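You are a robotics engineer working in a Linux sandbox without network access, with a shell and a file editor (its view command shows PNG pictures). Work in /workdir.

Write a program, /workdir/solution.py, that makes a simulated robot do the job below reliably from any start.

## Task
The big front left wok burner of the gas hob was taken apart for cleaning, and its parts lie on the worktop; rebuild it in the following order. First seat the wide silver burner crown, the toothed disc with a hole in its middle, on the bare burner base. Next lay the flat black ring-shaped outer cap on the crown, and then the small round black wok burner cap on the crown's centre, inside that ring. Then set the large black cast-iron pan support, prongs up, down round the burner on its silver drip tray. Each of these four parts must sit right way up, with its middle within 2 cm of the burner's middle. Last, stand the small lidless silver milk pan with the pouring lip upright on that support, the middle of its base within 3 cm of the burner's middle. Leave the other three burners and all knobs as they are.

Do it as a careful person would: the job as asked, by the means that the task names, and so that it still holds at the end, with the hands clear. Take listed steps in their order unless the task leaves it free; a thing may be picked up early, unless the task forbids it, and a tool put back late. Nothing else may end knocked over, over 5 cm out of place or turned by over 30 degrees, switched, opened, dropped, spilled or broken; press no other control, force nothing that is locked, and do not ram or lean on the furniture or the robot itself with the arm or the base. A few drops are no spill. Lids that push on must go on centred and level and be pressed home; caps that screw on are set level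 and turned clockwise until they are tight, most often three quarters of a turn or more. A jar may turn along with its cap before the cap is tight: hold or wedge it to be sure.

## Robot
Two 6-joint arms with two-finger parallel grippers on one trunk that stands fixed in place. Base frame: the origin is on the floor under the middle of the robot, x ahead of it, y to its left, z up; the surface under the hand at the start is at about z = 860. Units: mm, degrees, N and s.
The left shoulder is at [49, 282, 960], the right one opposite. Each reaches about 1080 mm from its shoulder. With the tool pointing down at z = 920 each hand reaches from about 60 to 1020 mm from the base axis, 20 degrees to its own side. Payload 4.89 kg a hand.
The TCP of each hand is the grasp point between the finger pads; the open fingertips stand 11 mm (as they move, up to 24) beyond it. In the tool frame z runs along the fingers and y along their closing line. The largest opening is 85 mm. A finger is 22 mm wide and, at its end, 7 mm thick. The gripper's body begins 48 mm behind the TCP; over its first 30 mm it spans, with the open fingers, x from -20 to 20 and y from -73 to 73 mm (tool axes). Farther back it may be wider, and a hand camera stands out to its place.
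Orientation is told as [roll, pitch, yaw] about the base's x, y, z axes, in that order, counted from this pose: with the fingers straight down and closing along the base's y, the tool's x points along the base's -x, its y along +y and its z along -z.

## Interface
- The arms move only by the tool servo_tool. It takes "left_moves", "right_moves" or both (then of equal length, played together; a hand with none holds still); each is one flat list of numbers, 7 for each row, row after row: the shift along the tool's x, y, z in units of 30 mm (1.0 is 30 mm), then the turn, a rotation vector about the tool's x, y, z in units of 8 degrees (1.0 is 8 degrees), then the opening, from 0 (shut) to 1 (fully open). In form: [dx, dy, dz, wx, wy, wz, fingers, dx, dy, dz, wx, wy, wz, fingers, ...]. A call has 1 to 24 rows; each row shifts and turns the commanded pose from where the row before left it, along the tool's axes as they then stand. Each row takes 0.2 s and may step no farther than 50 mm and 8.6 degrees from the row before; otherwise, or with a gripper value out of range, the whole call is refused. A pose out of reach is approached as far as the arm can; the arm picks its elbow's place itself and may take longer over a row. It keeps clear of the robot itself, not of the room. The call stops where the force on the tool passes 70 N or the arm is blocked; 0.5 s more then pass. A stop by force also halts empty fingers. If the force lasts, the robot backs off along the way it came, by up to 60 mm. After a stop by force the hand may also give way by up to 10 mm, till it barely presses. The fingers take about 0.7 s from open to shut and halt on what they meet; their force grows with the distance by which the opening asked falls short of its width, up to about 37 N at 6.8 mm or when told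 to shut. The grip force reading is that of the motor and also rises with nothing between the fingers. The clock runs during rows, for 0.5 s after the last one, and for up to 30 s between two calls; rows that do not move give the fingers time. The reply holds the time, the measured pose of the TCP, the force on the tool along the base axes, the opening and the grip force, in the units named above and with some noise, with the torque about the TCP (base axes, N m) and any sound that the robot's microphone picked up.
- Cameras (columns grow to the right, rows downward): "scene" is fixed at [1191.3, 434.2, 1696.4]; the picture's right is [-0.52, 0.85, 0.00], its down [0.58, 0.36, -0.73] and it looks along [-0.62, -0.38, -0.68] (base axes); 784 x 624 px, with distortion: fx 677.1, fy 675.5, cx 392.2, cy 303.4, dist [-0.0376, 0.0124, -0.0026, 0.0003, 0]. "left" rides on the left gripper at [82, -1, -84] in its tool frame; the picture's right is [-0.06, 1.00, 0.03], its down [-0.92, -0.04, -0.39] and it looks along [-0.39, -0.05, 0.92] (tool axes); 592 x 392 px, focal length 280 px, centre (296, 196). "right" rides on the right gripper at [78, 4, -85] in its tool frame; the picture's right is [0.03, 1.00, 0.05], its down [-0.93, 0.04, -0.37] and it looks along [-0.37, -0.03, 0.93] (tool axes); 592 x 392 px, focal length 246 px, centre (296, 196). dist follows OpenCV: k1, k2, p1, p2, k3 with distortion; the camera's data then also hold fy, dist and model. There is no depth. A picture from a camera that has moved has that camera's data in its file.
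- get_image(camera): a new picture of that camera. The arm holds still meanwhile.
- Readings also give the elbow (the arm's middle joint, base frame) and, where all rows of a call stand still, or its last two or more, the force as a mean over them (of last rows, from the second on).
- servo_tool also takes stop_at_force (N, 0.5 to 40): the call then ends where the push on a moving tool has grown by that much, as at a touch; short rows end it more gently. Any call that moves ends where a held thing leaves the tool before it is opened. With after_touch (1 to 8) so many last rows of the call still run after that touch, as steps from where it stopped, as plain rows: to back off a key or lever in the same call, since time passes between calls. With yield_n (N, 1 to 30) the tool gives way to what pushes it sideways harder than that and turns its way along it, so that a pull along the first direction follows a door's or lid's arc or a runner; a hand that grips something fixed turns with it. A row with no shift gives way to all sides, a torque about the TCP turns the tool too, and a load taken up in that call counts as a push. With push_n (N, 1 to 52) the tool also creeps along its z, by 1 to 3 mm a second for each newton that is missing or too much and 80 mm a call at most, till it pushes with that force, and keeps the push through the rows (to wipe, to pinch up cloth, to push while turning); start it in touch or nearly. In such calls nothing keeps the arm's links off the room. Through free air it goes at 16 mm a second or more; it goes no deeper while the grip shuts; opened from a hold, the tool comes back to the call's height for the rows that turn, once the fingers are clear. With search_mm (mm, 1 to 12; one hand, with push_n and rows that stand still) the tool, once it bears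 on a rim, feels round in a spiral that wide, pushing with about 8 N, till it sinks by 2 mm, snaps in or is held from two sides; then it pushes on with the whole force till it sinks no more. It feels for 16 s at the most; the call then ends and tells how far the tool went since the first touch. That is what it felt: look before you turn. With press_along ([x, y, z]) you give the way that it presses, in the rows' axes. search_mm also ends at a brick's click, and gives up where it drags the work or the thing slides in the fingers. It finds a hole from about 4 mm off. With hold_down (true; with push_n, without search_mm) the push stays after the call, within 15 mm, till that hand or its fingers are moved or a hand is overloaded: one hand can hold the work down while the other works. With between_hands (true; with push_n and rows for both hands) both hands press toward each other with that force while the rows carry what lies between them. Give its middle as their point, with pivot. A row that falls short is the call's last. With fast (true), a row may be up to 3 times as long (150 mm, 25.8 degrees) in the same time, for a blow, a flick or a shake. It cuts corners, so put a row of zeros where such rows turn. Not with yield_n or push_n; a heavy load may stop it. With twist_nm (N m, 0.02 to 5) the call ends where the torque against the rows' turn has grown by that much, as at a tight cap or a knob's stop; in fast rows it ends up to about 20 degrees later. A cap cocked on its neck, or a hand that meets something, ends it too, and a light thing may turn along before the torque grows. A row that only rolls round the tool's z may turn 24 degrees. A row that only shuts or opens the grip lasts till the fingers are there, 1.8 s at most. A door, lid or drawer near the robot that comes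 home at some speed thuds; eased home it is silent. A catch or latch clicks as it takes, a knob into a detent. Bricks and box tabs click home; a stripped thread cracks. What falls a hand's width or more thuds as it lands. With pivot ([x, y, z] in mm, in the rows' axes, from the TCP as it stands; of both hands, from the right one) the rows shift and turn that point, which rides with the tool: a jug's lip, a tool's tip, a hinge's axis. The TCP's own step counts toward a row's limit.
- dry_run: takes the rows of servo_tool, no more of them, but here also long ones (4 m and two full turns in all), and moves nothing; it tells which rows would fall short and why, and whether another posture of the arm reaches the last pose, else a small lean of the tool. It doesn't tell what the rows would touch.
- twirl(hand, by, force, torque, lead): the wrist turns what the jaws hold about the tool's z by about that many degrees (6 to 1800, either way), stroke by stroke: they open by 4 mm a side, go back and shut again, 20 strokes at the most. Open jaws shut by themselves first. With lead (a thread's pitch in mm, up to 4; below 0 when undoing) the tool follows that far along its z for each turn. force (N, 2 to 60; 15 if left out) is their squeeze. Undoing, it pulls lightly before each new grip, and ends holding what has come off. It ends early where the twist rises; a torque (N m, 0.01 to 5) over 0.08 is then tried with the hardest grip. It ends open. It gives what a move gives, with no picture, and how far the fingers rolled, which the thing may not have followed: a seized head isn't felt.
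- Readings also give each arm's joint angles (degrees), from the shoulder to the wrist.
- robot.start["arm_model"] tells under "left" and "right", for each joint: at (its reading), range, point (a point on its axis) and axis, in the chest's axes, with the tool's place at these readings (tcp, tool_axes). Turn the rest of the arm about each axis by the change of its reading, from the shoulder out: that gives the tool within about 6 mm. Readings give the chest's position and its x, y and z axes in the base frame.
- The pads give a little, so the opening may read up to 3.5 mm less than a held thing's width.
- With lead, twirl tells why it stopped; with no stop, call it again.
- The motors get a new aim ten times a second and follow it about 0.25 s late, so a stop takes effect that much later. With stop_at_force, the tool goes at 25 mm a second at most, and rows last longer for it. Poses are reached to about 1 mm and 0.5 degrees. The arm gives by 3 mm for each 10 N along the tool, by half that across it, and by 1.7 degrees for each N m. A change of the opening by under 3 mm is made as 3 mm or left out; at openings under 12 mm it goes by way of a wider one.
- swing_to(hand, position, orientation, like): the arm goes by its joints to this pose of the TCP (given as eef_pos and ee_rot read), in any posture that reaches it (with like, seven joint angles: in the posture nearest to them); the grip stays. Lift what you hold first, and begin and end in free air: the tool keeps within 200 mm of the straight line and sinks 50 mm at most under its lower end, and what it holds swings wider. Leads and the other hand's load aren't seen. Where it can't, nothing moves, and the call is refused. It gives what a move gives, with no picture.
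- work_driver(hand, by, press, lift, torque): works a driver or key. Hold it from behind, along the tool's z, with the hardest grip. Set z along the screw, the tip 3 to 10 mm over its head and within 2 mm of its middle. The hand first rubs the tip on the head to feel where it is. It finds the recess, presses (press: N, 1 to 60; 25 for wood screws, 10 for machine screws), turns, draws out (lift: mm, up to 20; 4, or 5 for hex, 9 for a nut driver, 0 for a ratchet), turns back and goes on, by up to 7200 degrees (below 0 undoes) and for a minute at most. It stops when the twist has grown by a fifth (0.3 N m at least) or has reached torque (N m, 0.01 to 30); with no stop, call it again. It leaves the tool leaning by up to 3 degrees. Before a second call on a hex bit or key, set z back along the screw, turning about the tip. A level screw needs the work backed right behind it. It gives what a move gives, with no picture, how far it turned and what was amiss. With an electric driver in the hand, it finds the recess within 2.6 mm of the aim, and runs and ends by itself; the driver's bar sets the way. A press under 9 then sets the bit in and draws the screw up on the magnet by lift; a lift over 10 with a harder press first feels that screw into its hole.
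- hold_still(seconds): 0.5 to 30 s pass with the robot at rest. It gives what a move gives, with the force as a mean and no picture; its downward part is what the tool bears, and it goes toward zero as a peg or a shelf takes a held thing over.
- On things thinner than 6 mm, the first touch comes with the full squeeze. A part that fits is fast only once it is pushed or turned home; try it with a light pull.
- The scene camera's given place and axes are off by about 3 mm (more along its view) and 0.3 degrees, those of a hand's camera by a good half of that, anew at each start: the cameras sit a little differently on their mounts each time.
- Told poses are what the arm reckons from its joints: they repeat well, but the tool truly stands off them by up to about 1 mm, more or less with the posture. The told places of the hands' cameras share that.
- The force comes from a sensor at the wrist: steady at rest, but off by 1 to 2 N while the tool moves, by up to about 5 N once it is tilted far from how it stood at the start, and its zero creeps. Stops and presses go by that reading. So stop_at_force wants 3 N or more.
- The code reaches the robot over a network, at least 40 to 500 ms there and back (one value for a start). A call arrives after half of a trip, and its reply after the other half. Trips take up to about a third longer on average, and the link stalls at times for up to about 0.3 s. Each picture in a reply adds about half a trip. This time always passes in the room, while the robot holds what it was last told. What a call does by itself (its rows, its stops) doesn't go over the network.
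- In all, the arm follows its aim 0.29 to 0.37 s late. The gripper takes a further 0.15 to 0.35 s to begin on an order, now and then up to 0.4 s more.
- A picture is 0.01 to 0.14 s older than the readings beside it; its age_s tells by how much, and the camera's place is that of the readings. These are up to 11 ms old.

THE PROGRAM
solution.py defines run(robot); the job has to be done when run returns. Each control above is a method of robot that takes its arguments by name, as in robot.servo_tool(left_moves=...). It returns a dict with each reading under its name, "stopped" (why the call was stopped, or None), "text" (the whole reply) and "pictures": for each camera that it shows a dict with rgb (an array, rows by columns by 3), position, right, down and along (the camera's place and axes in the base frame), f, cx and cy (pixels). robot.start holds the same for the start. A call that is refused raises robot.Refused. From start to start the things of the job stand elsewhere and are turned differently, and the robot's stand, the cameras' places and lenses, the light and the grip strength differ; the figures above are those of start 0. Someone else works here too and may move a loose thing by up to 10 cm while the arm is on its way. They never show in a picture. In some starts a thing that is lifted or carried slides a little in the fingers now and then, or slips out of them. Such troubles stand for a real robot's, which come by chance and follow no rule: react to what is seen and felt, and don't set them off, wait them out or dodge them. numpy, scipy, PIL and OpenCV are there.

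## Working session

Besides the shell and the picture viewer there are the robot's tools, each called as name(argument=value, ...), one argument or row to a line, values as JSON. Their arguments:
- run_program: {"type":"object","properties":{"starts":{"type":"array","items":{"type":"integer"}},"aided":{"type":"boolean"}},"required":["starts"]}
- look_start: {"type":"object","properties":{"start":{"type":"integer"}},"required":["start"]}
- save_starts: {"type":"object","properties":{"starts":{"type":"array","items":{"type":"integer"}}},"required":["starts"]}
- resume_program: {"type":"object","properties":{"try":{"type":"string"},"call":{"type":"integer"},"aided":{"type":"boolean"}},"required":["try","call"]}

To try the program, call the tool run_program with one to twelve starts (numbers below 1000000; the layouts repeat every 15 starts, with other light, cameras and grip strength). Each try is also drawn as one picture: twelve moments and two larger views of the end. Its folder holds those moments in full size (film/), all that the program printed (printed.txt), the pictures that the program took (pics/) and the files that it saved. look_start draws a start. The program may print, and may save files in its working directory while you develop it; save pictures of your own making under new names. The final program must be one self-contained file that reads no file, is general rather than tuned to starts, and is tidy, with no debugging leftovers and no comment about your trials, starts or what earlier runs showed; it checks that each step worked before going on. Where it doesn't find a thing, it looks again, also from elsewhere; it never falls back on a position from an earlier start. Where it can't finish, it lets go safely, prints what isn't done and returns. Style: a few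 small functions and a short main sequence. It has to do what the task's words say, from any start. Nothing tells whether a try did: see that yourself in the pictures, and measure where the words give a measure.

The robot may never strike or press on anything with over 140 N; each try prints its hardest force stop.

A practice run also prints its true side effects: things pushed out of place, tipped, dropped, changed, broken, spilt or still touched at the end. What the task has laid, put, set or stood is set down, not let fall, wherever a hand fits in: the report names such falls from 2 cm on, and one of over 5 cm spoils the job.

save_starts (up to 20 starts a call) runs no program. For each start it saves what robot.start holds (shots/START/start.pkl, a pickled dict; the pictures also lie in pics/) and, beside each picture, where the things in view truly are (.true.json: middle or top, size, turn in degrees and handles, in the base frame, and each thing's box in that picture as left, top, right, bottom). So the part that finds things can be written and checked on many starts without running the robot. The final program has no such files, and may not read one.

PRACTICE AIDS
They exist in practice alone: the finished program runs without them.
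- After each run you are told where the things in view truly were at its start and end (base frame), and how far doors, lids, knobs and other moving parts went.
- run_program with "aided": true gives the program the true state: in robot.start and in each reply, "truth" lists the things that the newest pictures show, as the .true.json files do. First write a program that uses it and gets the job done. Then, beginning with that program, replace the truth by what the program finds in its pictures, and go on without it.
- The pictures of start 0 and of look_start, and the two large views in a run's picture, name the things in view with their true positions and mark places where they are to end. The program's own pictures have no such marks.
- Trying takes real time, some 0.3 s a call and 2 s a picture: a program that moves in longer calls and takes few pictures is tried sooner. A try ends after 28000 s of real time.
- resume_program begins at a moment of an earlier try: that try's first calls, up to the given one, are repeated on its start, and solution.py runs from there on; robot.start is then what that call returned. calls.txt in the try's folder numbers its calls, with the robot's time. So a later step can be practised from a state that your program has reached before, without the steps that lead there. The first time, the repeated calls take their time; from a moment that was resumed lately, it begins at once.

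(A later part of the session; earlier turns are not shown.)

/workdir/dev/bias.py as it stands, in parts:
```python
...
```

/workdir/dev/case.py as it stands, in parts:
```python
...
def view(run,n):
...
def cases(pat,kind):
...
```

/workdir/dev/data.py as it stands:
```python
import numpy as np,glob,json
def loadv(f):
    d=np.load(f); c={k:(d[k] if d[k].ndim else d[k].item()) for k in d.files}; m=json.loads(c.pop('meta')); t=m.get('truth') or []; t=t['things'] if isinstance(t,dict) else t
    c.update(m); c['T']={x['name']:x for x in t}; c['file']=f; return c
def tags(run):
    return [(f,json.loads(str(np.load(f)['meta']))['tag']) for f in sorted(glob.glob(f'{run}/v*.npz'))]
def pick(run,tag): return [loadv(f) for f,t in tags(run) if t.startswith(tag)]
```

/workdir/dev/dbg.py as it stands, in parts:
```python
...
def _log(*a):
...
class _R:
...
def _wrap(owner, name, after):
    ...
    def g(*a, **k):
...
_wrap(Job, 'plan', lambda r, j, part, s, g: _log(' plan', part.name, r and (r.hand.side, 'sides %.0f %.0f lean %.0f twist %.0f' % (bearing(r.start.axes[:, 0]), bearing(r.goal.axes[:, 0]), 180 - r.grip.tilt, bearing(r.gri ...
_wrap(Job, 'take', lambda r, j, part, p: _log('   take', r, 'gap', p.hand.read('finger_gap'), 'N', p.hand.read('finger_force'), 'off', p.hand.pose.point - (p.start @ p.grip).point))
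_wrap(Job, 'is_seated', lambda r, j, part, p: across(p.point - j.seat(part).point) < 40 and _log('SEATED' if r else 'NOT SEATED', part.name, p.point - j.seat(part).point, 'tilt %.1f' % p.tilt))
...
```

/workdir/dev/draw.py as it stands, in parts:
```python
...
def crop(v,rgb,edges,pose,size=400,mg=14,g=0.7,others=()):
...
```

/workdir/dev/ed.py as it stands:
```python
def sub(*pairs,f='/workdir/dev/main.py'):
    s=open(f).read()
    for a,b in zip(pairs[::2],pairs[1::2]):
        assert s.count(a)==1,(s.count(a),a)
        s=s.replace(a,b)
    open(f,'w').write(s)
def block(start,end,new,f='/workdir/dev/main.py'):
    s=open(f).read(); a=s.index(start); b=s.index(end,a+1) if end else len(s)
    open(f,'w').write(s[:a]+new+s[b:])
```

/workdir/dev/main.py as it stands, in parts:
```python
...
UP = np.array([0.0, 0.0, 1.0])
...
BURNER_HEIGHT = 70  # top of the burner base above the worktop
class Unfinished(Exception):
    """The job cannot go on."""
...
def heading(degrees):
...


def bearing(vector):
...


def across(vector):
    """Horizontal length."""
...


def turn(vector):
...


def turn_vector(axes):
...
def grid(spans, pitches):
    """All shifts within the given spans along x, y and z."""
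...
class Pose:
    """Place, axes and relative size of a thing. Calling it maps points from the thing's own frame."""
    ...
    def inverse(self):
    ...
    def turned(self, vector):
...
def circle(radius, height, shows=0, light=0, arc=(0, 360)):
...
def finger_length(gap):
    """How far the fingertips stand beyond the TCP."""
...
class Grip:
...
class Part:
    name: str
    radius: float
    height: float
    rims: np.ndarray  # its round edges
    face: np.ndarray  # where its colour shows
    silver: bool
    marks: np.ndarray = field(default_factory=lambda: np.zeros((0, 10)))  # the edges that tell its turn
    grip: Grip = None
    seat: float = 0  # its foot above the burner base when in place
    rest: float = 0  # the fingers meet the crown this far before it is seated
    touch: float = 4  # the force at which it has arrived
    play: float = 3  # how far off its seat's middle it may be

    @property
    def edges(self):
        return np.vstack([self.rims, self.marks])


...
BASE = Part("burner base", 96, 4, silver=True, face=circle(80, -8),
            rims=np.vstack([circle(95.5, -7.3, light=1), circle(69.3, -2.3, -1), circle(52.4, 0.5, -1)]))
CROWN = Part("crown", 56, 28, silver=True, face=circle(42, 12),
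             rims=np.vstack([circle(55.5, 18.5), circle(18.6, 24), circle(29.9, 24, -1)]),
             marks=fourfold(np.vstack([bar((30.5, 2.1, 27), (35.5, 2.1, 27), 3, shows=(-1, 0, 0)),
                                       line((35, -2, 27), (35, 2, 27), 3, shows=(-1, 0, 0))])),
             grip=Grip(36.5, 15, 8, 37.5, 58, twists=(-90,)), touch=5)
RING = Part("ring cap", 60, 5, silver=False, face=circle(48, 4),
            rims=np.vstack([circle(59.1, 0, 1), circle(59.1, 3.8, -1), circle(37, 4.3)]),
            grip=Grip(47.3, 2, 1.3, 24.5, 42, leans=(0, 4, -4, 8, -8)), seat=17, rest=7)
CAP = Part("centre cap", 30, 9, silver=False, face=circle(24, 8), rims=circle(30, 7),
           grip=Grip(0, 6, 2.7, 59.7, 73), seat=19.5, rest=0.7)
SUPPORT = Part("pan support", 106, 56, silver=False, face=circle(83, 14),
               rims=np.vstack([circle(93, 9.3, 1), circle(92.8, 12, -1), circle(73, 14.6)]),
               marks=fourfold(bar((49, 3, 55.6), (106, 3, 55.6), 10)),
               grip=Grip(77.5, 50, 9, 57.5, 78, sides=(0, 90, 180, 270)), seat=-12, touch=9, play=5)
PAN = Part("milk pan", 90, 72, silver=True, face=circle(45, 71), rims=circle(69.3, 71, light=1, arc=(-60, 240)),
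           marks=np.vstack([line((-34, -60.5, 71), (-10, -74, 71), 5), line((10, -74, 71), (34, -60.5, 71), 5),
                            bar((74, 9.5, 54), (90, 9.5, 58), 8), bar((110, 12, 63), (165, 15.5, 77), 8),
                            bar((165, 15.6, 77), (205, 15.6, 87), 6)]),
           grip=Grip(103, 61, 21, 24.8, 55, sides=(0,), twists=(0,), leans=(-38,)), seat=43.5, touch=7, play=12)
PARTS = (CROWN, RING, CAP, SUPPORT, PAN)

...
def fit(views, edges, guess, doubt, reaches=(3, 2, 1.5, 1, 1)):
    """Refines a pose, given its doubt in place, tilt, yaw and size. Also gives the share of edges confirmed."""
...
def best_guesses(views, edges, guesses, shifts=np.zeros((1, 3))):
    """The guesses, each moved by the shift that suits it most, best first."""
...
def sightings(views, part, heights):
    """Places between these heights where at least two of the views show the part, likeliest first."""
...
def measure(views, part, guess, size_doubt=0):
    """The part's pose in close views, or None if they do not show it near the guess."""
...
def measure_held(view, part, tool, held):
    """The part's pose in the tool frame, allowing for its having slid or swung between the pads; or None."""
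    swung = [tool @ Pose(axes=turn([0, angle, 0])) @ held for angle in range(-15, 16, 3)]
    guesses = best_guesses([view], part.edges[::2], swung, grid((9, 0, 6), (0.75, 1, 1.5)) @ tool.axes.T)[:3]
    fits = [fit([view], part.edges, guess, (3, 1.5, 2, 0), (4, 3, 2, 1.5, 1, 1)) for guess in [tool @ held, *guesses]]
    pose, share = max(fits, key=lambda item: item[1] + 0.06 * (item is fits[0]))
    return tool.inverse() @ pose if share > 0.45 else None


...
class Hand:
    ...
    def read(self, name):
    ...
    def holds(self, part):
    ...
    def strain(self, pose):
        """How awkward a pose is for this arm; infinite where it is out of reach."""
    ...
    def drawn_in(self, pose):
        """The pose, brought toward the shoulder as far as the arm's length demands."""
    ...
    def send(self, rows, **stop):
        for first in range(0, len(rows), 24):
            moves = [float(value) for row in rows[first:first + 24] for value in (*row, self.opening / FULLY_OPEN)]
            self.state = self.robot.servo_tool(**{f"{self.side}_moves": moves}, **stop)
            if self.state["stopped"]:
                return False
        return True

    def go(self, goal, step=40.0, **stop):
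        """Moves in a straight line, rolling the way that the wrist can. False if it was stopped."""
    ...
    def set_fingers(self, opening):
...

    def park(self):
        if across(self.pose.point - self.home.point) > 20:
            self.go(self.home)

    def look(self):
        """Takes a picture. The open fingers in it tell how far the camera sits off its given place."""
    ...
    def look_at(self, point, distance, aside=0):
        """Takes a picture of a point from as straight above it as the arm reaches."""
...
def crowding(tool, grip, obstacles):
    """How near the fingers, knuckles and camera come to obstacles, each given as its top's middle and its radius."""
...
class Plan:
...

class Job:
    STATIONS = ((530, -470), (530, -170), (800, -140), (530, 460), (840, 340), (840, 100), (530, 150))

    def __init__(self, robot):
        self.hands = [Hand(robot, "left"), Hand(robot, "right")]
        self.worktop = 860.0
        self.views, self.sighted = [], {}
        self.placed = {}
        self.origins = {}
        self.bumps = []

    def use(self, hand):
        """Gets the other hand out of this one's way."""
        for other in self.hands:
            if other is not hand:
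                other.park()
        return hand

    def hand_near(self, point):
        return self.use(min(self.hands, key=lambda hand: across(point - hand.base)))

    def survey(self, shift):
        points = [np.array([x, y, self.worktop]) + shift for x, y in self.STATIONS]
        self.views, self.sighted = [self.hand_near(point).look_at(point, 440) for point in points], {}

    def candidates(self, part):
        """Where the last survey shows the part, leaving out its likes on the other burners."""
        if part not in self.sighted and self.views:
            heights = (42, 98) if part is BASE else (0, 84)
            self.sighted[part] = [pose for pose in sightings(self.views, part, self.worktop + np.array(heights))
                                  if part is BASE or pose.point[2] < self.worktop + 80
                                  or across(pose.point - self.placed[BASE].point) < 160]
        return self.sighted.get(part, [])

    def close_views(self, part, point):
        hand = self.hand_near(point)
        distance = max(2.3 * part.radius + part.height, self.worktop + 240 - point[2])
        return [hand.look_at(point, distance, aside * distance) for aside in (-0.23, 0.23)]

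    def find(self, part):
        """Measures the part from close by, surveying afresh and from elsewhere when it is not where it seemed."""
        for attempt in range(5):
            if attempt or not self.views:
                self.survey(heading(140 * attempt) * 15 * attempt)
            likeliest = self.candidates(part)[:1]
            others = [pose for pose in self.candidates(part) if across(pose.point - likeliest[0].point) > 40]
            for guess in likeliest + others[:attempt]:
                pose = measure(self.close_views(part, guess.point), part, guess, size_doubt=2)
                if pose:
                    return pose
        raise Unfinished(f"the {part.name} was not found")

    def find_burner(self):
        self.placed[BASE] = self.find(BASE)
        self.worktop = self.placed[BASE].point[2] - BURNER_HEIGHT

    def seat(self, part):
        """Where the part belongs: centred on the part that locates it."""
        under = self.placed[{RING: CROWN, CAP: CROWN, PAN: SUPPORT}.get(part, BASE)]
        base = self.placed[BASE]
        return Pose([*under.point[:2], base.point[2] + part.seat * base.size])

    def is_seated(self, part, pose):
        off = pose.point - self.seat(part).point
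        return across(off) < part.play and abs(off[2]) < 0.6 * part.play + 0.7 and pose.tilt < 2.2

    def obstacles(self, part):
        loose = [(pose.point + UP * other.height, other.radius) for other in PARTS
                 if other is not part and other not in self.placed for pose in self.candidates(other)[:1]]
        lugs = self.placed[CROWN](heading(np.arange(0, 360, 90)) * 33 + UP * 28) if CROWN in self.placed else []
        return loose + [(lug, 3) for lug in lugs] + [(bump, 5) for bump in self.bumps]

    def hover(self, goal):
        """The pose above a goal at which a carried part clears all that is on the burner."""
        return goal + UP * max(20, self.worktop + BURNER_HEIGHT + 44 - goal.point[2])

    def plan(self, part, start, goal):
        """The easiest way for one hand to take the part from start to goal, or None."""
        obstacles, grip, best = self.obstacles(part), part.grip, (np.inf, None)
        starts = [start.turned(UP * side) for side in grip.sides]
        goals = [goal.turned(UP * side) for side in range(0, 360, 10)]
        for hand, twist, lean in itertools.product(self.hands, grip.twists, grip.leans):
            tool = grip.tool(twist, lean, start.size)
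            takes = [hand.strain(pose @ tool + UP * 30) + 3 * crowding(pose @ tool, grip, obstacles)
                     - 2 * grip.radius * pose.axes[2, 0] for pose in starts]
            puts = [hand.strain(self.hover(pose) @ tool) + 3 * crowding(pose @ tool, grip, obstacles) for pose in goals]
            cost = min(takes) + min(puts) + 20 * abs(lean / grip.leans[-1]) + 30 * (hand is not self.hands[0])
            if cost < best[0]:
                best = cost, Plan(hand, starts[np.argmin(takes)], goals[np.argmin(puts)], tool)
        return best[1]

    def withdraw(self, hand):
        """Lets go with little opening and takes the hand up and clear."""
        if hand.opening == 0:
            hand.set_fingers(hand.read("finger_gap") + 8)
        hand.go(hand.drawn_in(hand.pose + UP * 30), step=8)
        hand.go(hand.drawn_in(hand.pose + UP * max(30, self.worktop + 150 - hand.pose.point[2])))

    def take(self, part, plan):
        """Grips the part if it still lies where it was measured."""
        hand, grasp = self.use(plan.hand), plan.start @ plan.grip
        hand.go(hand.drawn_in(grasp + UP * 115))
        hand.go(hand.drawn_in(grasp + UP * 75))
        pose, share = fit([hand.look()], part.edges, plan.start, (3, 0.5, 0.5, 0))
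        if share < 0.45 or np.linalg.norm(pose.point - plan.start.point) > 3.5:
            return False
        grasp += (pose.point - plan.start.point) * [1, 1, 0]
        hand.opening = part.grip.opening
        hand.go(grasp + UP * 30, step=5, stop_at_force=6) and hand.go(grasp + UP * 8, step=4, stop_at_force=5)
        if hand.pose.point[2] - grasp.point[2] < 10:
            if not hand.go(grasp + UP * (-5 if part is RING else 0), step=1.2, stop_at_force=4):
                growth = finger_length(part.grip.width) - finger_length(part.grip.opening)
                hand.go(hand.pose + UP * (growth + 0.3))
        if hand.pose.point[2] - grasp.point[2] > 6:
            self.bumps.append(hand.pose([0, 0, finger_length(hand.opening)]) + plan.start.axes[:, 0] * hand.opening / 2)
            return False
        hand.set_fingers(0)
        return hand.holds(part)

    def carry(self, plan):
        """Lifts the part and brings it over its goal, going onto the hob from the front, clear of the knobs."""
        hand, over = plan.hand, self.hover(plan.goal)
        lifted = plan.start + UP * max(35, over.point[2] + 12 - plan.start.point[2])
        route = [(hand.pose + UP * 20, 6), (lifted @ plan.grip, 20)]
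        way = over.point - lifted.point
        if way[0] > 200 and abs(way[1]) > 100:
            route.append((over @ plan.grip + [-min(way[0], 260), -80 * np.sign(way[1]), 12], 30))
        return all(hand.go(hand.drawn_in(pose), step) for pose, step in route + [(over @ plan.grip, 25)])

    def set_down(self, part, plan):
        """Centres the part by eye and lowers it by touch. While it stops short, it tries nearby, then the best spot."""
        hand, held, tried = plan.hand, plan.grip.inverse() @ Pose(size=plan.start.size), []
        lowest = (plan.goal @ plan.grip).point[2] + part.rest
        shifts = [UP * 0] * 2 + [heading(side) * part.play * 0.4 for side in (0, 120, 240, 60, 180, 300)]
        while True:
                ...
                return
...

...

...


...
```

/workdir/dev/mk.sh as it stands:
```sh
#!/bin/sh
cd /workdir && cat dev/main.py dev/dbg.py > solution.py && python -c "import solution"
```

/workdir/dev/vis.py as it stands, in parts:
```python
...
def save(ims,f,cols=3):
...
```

View /tmp/h.png

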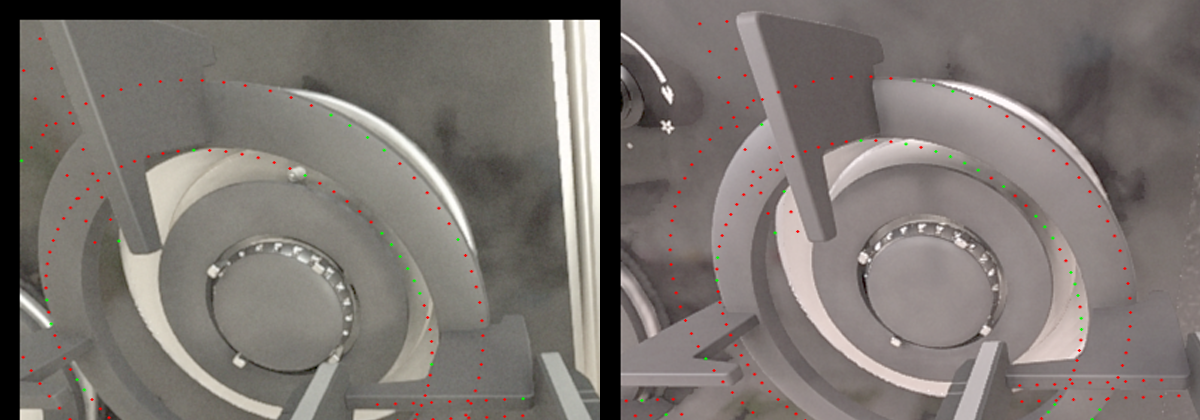

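```bash
cd /workdir/dev && grep -h "v58\|v67" ../runs/010_start24/log.txt | cut -c1-170; grep "milk" ../runs/010_start24/log.txt | grep sighted; python - <<'E'
from case import *; from draw import crop
from PIL import Image
L=[]
for c in list(cases('010_*','measure'))+list(cases('008_*','measure')):
    if c['P'] is m.PAN:
        vs=[view(c['run'],n) for n in c['views']]; p=c['result'] or c['guess']
        for v in vs: L.append((m.fit([v],m.PAN.edges,p,(0,0,0,0),(1,))[1],c['run'][-7:],v,p))
L.sort(key=lambda x:x[0]); print([(round(x[0],2),x[1]) for x in L[:12]])
ims=[crop(v,v.c['rgb'],m.PAN.edges,p,size=420,g=0.8)[:320] for s,r,v,p in L[1:7]]
Image.fromarray(np.vstack([np.hstack(ims[:3]),np.hstack(ims[3:])])).save('/tmp/h.png')
E
```

```text
  422  measure v58 milk pan None sh 0.36 | TRUE [ 668.2 -416.8  850.8] tilt 0 yaw -75.0
  460  measure v67 milk pan [ 670.5 -417.   850.5] tilt 0.6 yaw -75 size 0.997 sh 0.79 | TRUE [ 668.2 -416.8  850.8] tilt 0 yaw -75.0
   42  sighted v1 milk pan [ 669. -417.  852.] [ 669. -419.  855.]
  167  sighted v20 milk pan [927. 185. 843.] [ 670. -418.  850.] [ 669. -419.  854.] [929. 210. 842.] [915. -84. 883.]
  449  sighted v60 milk pan [ 671. -418.  852.] [ 669. -417.  851.] [913. -82. 882.]
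[(np.float32(0.11), 'start24'), (np.float32(0.16), 'start24'), (np.float32(0.62), '_start7'), (np.float32(0.67), 'start31'), (np.float32(0.67), '_start7'), (np.float32(0.67), '_start7'), (np.float32(0.68), '_start7'), (np.float32(0.69), 'start31'), (np.float32(0.72), 'start21'), (np.float32(0.72), 'start32'), (np.float32(0.72), '_start7'), (np.float32(0.72), 'start24')]
```

View /tmp/h.png

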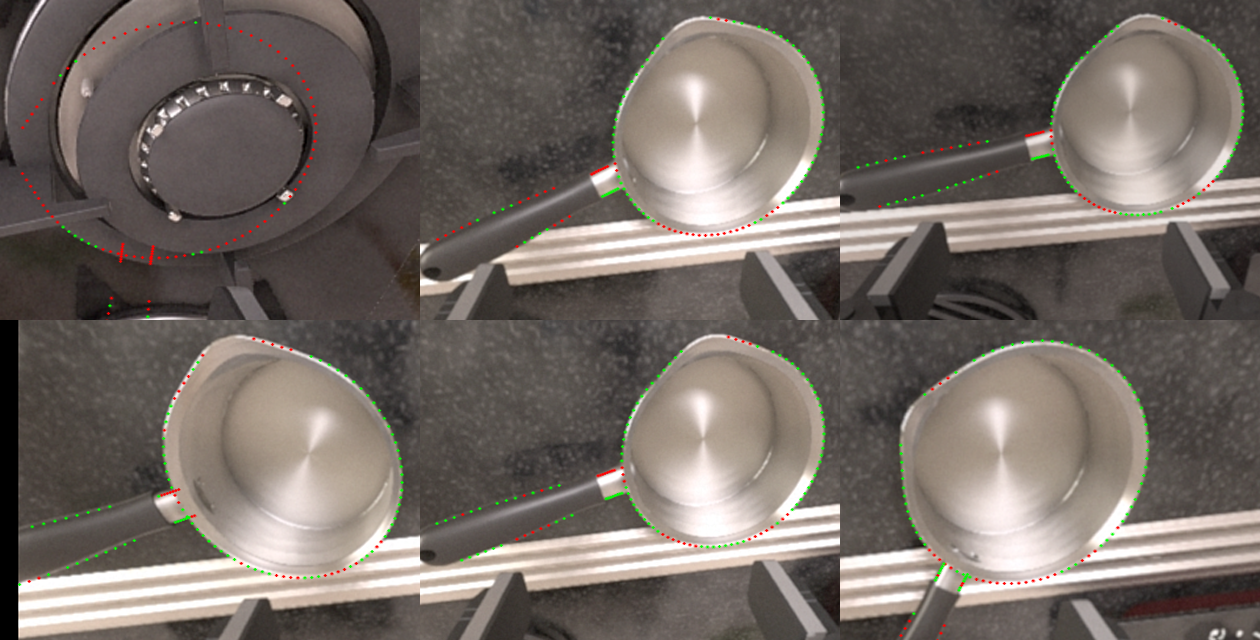

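```bash
cd /workdir/dev && python - <<'E'
from case import *
np.set_printoptions(precision=2,suppress=True,linewidth=200)
for r in (23,31,26):
    R=f'/workdir/runs/010_start{r}'; M=[];E=[];A=[]
    for f in sorted(glob.glob(R+'/v*.npz')):
        c=loadv(f)
        if c['side']=='left':
            M.append((c['position']-c['tcp'])@c['axes']); E.append((c['eye']-c['position'])@c['axes']); A.append(np.array([c['right'],c['down'],c['along']])@c['axes'])
    M=np.array(M); d=M-np.median(M,0); print(r,np.median(M,0),'sd',d.std(0),'max',abs(d).max(0),'corr',E[-1], 'rot sd',np.std([m.turn_vector(a.T@A[0]) for a in A],0), list(c.keys())[:12] if r==23 else '')
E
grep -h "left the tool" ../runs/010*/log.txt | sed 's/the held.*commanded//' | cut -c1-100; grep -h SHORT ../runs/010*/log.txt | awk '{$1="";print}' | python -c "
import sys,re,numpy as np
a=np.array([[float(x) for x in re.findall(r'-?\d+\.?\d*',l)] for l in sys.stdin]); n=np.linalg.norm(a,axis=1); print(len(a),np.sort(n)[-8:].round(1))"
```

```text
23 [ 82.06  -3.01 -80.36] sd [0.18 0.16 0.17] max [0.44 0.47 0.4 ] corr [-0.49  0.72  1.78] rot sd [0.03 0.03 0.03] ['tcp', 'axes', 'eye', 'position', 'right', 'down', 'along', 'f', 'cx', 'cy', 'age_s', 'rgb']
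31 [ 75.66   0.83 -85.56] sd [0.2  0.22 0.23] max [0.43 0.42 0.64] corr [ 0.48  0.17 -0.35] rot sd [0.04 0.05 0.03] 
26 [ 82.61   0.78 -86.43] sd [0.17 0.16 0.18] max [0.44 0.38 0.44] corr [0.2  0.97 1.33] rot sd [0.04 0.04 0.02] 
  253      stop row 2 (left hand):  p [ 880.4  130.  1008.6] F [0.3 0.1 0.2] gap 41.2
  307      stop row 7 (left hand):  p [ 702.8  305.2 1051.8] F [-0.6  0.2 -0.6] gap 46.1
  436      stop row 4 (right hand):   [ 611.6 -463.6 1073.8] F [-0.1  2.4 -0.9] gap 0.0
  500      stop row 4 (right hand):   [ 622.4 -515.5 1011.8] F [-0.7  2.1 -1.2] gap 0.0
  278      stop row 8 (left hand):  p [ 532.4  251.9 1038.9] F [-0.1  0.7  0.1] gap 5.2
48 [4.2 4.3 4.3 4.4 4.5 4.9 5.1 5.6]
```

```bash
cd /workdir/dev && python - <<'E'
from case import *
np.set_printoptions(precision=1,suppress=True,linewidth=200)
last={}; A=[];B=[]
for c in list(cases('010_*','measure'))+list(cases('008_*','measure')):
    r=c['result']
    if not r or r.point[2]<890: continue
    if c['P'] is m.CROWN: last[c['run']]=r
    if c['P'] is m.RING:
        vs=[view(c['run'],n) for n in c['views']]; g=last[c['run']]; T=vs[0].c['T']['wok burner crown']; t=np.array(T['centre'])[:2]
        p,s=m.fit(vs,m.CROWN.edges[90:],g,(2,0.5,3,0)); p2,s2=m.fit(vs,m.CROWN.edges,g,(2,0.5,3,0))
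        y=lambda q:(m.bearing(q.axes[:,0])-T['yaw']+45)%90-45
        print(c['run'][-7:],'old',g.point[:2]-t,'new',p.point[:2]-t,'%.2f'%s,'all',p2.point[:2]-t,'%.2f'%s2,'dz %.1f'%(p2.point[2]-g.point[2]),'yaw %.0f %.0f'%(y(g),y(p2)))
E
```

```text
start21 old [ 0.2 -0.2] new [0.1 0. ] 0.83 all [0.1 0. ] 0.56 dz 1.1 yaw 4 5
start23 old [-2.3 -0.7] new [-0.4 -0.2] 0.86 all [-0.4 -0.2] 0.56 dz 0.8 yaw 4 5
start24 old [-1.3 -1.6] new [-0.1 -1.5] 0.81 all [-0.1 -1.5] 0.56 dz 0.7 yaw 5 6
start25 old [-0.7  0.6] new [0.4 0.5] 0.90 all [0.4 0.5] 0.62 dz 0.2 yaw 5 5
start26 old [-0.4  1.2] new [0.2 0.3] 0.86 all [0.2 0.3] 0.60 dz 0.6 yaw 5 5
start27 old [-1.3  0.6] new [0.1 0.2] 0.91 all [0.1 0.2] 0.61 dz 0.4 yaw 5 5
start28 old [-1.   1.3] new [-0.4  0.4] 0.90 all [-0.4  0.4] 0.60 dz 1.1 yaw 4 5
start29 old [-0.4  0.3] new [-0.4 -0.9] 0.81 all [-0.4 -0.8] 0.55 dz 0.4 yaw 5 6
start31 old [ 0.  -0.2] new [ 0.  -0.1] 0.80 all [ 0.  -0.1] 0.53 dz 0.3 yaw 4 5
start32 old [0.3 0.9] new [1.2 1. ] 0.83 all [1.1 1. ] 0.56 dz 0.6 yaw 4 5
_start0 old [-0.1  0.8] new [0.2 0.5] 0.90 all [0.2 0.5] 0.59 dz 0.4 yaw 5 5
_start7 old [-0.7  1.6] new [-0.1  0.4] 0.79 all [-0.1  0.4] 0.53 dz 0.9 yaw 5 6
```

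```bash
cd /workdir/dev && python - <<'E'
from ed import *
sub('circle(95.5, -7.3, light=1), circle(69.3, -2.3, -1), circle(52.4, 0.5, -1)','circle(95.5, -8, light=1), circle(69.3, -3, -1), circle(52.4, -0.2, -1)',
'circle(59.1, 0, 1), circle(59.1, 3.8, -1), circle(37, 4.3)','circle(59.1, -0.4, 1), circle(59.1, 3.4, -1), circle(37, 3.9)',
'rims=circle(30, 7)','rims=circle(30, 6.5)',
'seat=19.5, rest=0.7)','seat=19.5, rest=1.2)',
'''             grip=Grip(36.5, 15, 8, 37.5, 58, twists=(-90,)), touch=5)''','''             grip=Grip(36.5, 15, 8, 37.5, 58, twists=(-90,)), touch=5)  # this twist keeps a finger off the igniter''',
'''    play: float = 3  # how far off its seat's middle it may be
''','''    play: float = 3  # how far off its seat's middle it may be
    slack: float = 2.5  # and how far above its seat
''',
'''    swung = [tool @ Pose(axes=turn([0, angle, 0])) @ held for angle in range(-15, 16, 3)]
    guesses = best_guesses([view], part.edges[::2], swung, grid((9, 0, 6), (0.75, 1, 1.5)) @ tool.axes.T)[:3]
''','''    swung = [tool @ Pose(axes=turn(angles)) @ held for angles in grid((4, 18, 0), (2, 3, 1))]
    guesses = best_guesses([view], part.edges[::2], swung, grid((12, 0, 6), (0.75, 1, 1.5)) @ tool.axes.T)[:4]
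''',
'''            self.state = self.robot.servo_tool(**{f"{self.side}_moves": moves}, **stop)
''','''            try:
                self.state = self.robot.servo_tool(**{f"{self.side}_moves": moves}, **stop)
            except self.robot.Refused:
                return False
''')
block('class Job:',None,'''class Job:
    STATIONS = ((530, -470), (530, -170), (800, -140), (530, 460), (840, 340), (840, 100), (530, 150))

    def __init__(self, robot):
        self.hands = [Hand(robot, "left"), Hand(robot, "right")]
        self.worktop = 860.0
        self.views, self.sighted = [], {}  # the last survey
        self.placed = {}
        self.origins = {}  # where each part lay, and so left room on the worktop
        self.bumps = []  # where a finger met something on its way to a part
        self.moves_left = 24

    def use(self, hand):
        """Gets the other hand out of this one's way."""
        for other in self.hands:
            if other is not hand:
                other.park()
        return hand

    def hand_near(self, point):
        return self.use(min(self.hands, key=lambda hand: across(point - hand.base)))

    def survey(self, shift):
        points = [np.array([x, y, self.worktop]) + shift for x, y in self.STATIONS]
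        self.views, self.sighted = [self.hand_near(point).look_at(point, 440) for point in points], {}

    def is_loose(self, pose):
        """False for places inside the hob and for those of the like parts of the other burners."""
        x, y, z = pose.point - self.placed[BASE].point
        return not (x > -110 and z < -30) and not (x > -40 and z > -2 and np.hypot(x, y) > 160)

    def candidates(self, part):
        """The distinct places where the last survey shows the part, likeliest first."""
        if part not in self.sighted:
            places = self.sighted[part] = []
            for pose in sightings(self.views, part, self.worktop + np.array((42, 98) if part is BASE else (0, 84))):
                if (part is BASE or self.is_loose(pose)) and all(across(pose.point - p.point) > 25 for p in places):
                    places.append(pose)
        return self.sighted[part]

    def inspect(self, part, guess):
        """Measures the part in two close views; None if it is not near the guess."""
        hand = self.hand_near(guess.point)
        distance = max(2.3 * part.radius + part.height, self.worktop + 240 - guess.point[2])
        views = [hand.look_at(guess.point, distance, aside * distance) for aside in (-0.23, 0.23)]
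        pose = measure(views, part, guess, size_doubt=0 if part in self.origins else 2)
        if pose and part is RING and self.is_seated(part, pose):  # laying the ring nudges the crown
            self.placed[CROWN] = fit(views, CROWN.edges, self.placed[CROWN], (2, 0.5, 3, 0))[0]
        return pose if pose and (part is BASE or self.is_loose(pose)) else None

    def find(self, part):
        """Surveys afresh, and from elsewhere, until the part is confirmed from close by."""
        for attempt in range(5):
            if attempt or not self.views:
                self.survey(heading(140 * attempt) * 15 * attempt)
            for guess in self.candidates(part)[:1 + 2 * attempt]:
                pose = self.inspect(part, guess)
                if pose:
                    return pose
        raise Unfinished(f"the {part.name} was not found")

    def find_burner(self):
        self.placed[BASE] = self.find(BASE)
        self.worktop = self.placed[BASE].point[2] - BURNER_HEIGHT

    def seat(self, part):
        """Where the part belongs: centred on the part that locates it."""
        under = self.placed[{RING: CROWN, CAP: CROWN, PAN: SUPPORT}.get(part, BASE)]
        base = self.placed[BASE]
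        return Pose([*under.point[:2], base.point[2] + part.seat * base.size])

    def is_seated(self, part, pose):
        off = pose.point - self.seat(part).point
        return across(off) < part.play and abs(off[2]) < part.slack and pose.tilt < 2.2

    def obstacles(self, part):
        loose = [(pose.point + UP * other.height, other.radius) for other in PARTS
                 if other is not part and other not in self.placed for pose in self.candidates(other)[:1]]
        lugs = self.placed[CROWN](heading(np.arange(0, 360, 90)) * 33 + UP * 28) if CROWN in self.placed else []
        return loose + [(lug, 3) for lug in lugs] + [(bump, 5) for bump in self.bumps]

    def hover(self, goal):
        """The pose above a goal at which a carried part clears all that is on the burner."""
        return goal + UP * max(20, self.worktop + BURNER_HEIGHT + 44 - goal.point[2])

    def plan(self, part, start, goal):
        """The easiest way for one hand to take the part from start to goal, or None."""
        obstacles, grip, best = self.obstacles(part), part.grip, (np.inf, None)
        starts = [start.turned(UP * side) for side in grip.sides]
        goals = [Pose(goal.point, turn(UP * side), start.size) for side in range(0, 360, 10)]
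        for hand, twist, lean in itertools.product(self.hands, grip.twists, grip.leans):
            tool = grip.tool(twist, lean, start.size)
            takes = [hand.strain(pose @ tool + UP * 30) + 3 * crowding(pose @ tool, grip, obstacles)
                     - 2 * grip.radius * pose.axes[2, 0] for pose in starts]
            puts = [hand.strain(self.hover(pose) @ tool) + 3 * crowding(pose @ tool, grip, obstacles) for pose in goals]
            cost = min(takes) + min(puts) + 20 * abs(lean / grip.leans[-1]) + 30 * (hand is not self.hands[0])
            if cost < best[0]:
                best = cost, Plan(hand, starts[np.argmin(takes)], goals[np.argmin(puts)], tool)
        return best[1]

    def take(self, part, plan):
        """Grips the part if it still lies where it was measured. Gives its pose in the hand, or None."""
        hand, grasp = self.use(plan.hand), plan.start @ plan.grip
        hand.go(hand.drawn_in(grasp + UP * 115))
        hand.go(hand.drawn_in(grasp + UP * 75))
        pose, share = fit([hand.look()], part.edges, plan.start, (3, 0.5, 0.5, 0))
        if share < 0.45 or np.linalg.norm(pose.point - plan.start.point) > 3.5:
            return None
        grasp += (pose.point - plan.start.point) * [1, 1, 0]
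        hand.opening = part.grip.opening
        hand.go(grasp + UP * 30, step=5, stop_at_force=6) and hand.go(grasp + UP * 8, step=4, stop_at_force=5)
        if hand.pose.point[2] - grasp.point[2] < 10:
            if not hand.go(grasp + UP * (-5 if part is RING else 0), step=1.2, stop_at_force=4):
                growth = finger_length(part.grip.width) - finger_length(part.grip.opening)
                hand.go(hand.pose + UP * (growth + 0.3))
        if hand.pose.point[2] - grasp.point[2] > 6:
            self.bumps.append(hand.pose([0, 0, finger_length(hand.opening)]) + plan.start.axes[:, 0] * hand.opening / 2)
            return None
        hand.set_fingers(0)
        held = plan.grip.inverse() @ Pose(size=plan.start.size)
        return measure_held(hand.look(), part, hand.pose, held) if hand.holds(part) else None

    def carry(self, plan):
        """Lifts the part and brings it over its goal, crossing the hob's front edge clear of the knobs."""
        hand, over = plan.hand, self.hover(plan.goal)
        lifted = plan.start + UP * max(35, over.point[2] + 12 - plan.start.point[2])
        route = [(hand.pose + UP * 20, 6), (lifted @ plan.grip, 20)]
        near, far = sorted((lifted.point, over.point), key=lambda point: point[0])
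        ahead, aside, _ = far - near
        if ahead > 200 and abs(aside) > 100:
            corner = [far[0] - min(ahead, 260), far[1] - 80 * np.sign(aside), lifted.point[2]]
            route.append((Pose(corner, over.axes) @ plan.grip, 30))
        return all(hand.go(hand.drawn_in(pose), step) for pose, step in route + [(over @ plan.grip, 25)])

    def set_down(self, part, plan, held):
        """Centres the part by eye and lowers it by touch. While it stops short, it tries nearby, then the best spot."""
        hand, shortfalls = plan.hand, []
        lowest = (plan.goal @ plan.grip).point[2] + part.rest
        shifts = [UP * 0] * 2 + [heading(side) * part.play * 0.4 for side in (0, 120, 240, 60, 180, 300)]
        for attempt in range(len(shifts) + 1):
            if attempt:
                hand.go(hand.pose + UP * 10, step=5)
            held = measure_held(hand.look(), part, hand.pose, held) or held
            tool = (plan.goal + shifts[attempt if attempt < len(shifts) else np.argmin(shortfalls)]) @ held.inverse()
            tool += UP * max(0, lowest - tool.point[2])
            hand.lower(tool, part.touch)
            shortfalls.append(hand.pose.point[2] - tool.point[2])
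            if not hand.holds(part) or shortfalls[-1] < part.slack:
                return

    def move(self, part, plan):
        """Carries out the plan. Gives the part's pose afterwards, or None if it has to be searched for."""
        hand, held = plan.hand, self.take(part, plan)
        if held and self.carry(plan):
            self.set_down(part, plan, held)
        elif held and hand.holds(part):
            hand.lower(plan.start @ plan.grip, part.touch)
        hand.withdraw(self.worktop + 150)
        pose = self.inspect(part, min(plan.start, plan.goal, key=lambda end: across(end.point - hand.pose.point)))
        if not pose:
            self.survey(0)
        return pose

    def spare_places(self, part, pose):
        """Places on the worktop, away from this pose, that are free and wide enough for the part."""
        return [place for other, place in reversed(self.origins.items()) if other.radius >= part.radius
                and (other is part or other in self.placed) and across(place.point - pose.point) > 100]

    def install(self, part):
        """Brings the part to its seat, by way of a spare place if no hand reaches both ends.

        If it fell onto the burner or will not sit, it is laid aside while what it rests on is checked.
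        """
        pose, doubt = part in self.placed and self.inspect(part, self.placed.pop(part)), 0
        while not self.is_seated(part, pose := pose or self.find(part)):
            self.origins.setdefault(part, pose)
            off = across(pose.point - self.seat(part).point)
            if off < part.radius + 100:
                doubt += 1 if off < 8 else 3
            elif doubt >= 3:
                doubt = 0
                self.find_burner() if part is CROWN else self.install(PARTS[PARTS.index(part) - 1])
            goals = [self.seat(part)] * (doubt < 3) + self.spare_places(part, pose)
            plan = next(filter(None, (self.plan(part, pose, goal) for goal in goals)), None)
            if not plan or not self.moves_left:
                raise Unfinished(f"the {part.name} " + ("could not be seated" if plan else "is out of reach"))
            self.moves_left -= 1
            pose = self.move(part, plan)
        self.placed[part], self.bumps = pose, []


def run(robot):
    job = Job(robot)
    try:
        job.find_burner()
        for part in PARTS:
            job.install(part)
    except Unfinished as trouble:
        print(f"Stopped: {trouble}. Not in place:", ", ".join(part.name for part in PARTS if part not in job.placed))
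    for hand in job.hands:
        hand.park()
''')
sub('''    def park(self):''','''    def lower(self, goal, force):
        """Goes above the goal, then down until it touches, or a little past the goal."""
        self.go(goal + UP * max(12, self.pose.point[2] - goal.point[2]), step=10)
        if self.go(goal + UP * 10, step=4, stop_at_force=force):
            self.go(goal + UP * -6, step=1.2, stop_at_force=force)

    def withdraw(self, height):
        """Lets go with little opening and rises clear."""
        if self.opening == 0:
            self.set_fingers(self.read("finger_gap") + 8)
        self.go(self.drawn_in(self.pose + UP * 30), step=8)
        self.go(self.drawn_in(self.pose + UP * max(50, height - self.pose.point[2])))

    def park(self):''')
sub("_wrap(Job, 'take', lambda r, j, part, p: _log('   take', r,","_wrap(Job, 'take', lambda r, j, part, p: _log('   take', bool(r),",f='dbg.py')
E
sed -n '/^def measure(/,/^# ---/p' main.py | head -8
```

```text
def measure(views, part, guess, size_doubt=0):
    """The part's pose in close views, or None if they do not show it near the guess."""
    leaning = [guess.turned(heading(side) * tilt) for side in range(0, 360, 60) for tilt in (12, 24)]
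    fits = []
    for pose in [guess] + best_guesses(views, part.rims[::3], [guess] + leaning, grid((24, 24, 20), (2, 2, 4)))[:3]:
        pose = fit(views, part.edges, pose, (10, 10, 0, size_doubt))[0]
        if len(part.marks):
            pose = best_guesses(views, part.marks, [pose.turned(UP * yaw) for yaw in range(360)])[0]
```

```bash
cd /workdir/dev && python - <<'E'
from ed import *
sub('def inspect(self, part, guess):','def inspect(self, part, guess, size_doubt=0):',
'size_doubt=0 if part in self.origins else 2)','size_doubt=size_doubt)',
'''[:1 + 2 * attempt]:
                pose = self.inspect(part, guess)''','''[:2 + attempt]:
                pose = self.inspect(part, guess, size_doubt=2)''',
'''            goals = [self.seat(part)] * (doubt < 3) + self.spare_places(part, pose)
''','''            goals = self.spare_places(part, pose)
            goals.insert(0 if doubt < 3 else len(goals), self.seat(part))
''',
'seat=-12, touch=9, play=5)','seat=-12, touch=9, play=5, slack=3)',
'''           grip=Grip(103, 61, 21, 24.8, 55, sides=(0,), twists=(0,), leans=(-38,)), seat=43.5, touch=7, play=12)''','''           grip=Grip(103, 61, 21, 24.8, 55, sides=(0,), twists=(0,), leans=(-38,)),
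           seat=43.5, touch=7, play=12, slack=7)''')
E
python - <<'E'
from case import *; import time
np.set_printoptions(precision=1,suppress=True,linewidth=200)
for c in cases('010_*','held'):
    if c['P'] is m.SUPPORT:
        v=view(c['run'],c['views'][0]); t=time.time(); r=m.measure_held(v,c['P'],c['tool'],c['held']); t=time.time()-t; T=v.c['T']['large pan support']
        p=r and c['tool']@r
        print(c['run'][-2:],p and (p.point+m.UP*27.8-T['centre'],round(p.tilt,1),round(float(m.fit([v],m.SUPPORT.edges,p,(0,0,0,0),(1,))[1]),2)),T['tilt'],'%.1fs'%t)
E
sh mk.sh
```

```text
21 (array([-0.4,  0. ,  0.1]), np.float64(0.5), 0.56) 0 0.1s
23 (array([-0.5, -0.5,  1.3]), np.float64(0.5), 0.65) 0 0.1s
24 (array([ 0.6, -1. , -0.1]), np.float64(1.3), 0.63) 1 0.1s
25 (array([-0.9,  1.6,  0.9]), np.float64(0.9), 0.63) 1 0.1s
26 (array([-0.1, -0.1,  0.7]), np.float64(0.5), 0.64) 0 0.1s
27 (array([-1.8,  0.4,  0.3]), np.float64(3.6), 0.59) 3 0.1s
27 (array([-0.9, -0.1,  1.3]), np.float64(1.6), 0.57) 1 0.1s
27 (array([-1.1,  0. ,  1. ]), np.float64(0.4), 0.6) 0 0.1s
28 (array([-0. ,  0.4,  0.6]), np.float64(0.4), 0.59) 0 0.1s
29 (array([-0.7,  1.3,  0.4]), np.float64(4.0), 0.74) 4 0.1s
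29 (array([-0.2,  0.4,  0.8]), np.float64(2.0), 0.63) 2 0.1s
29 (array([-0.1, -0.1,  0.3]), np.float64(0.1), 0.71) 0 0.1s
31 (array([-0.4,  0.2,  0.9]), np.float64(0.1), 0.62) 0 0.1s
32 (array([ 1.4, -0.1,  0.6]), np.float64(0.3), 0.64) 0 0.1s
```

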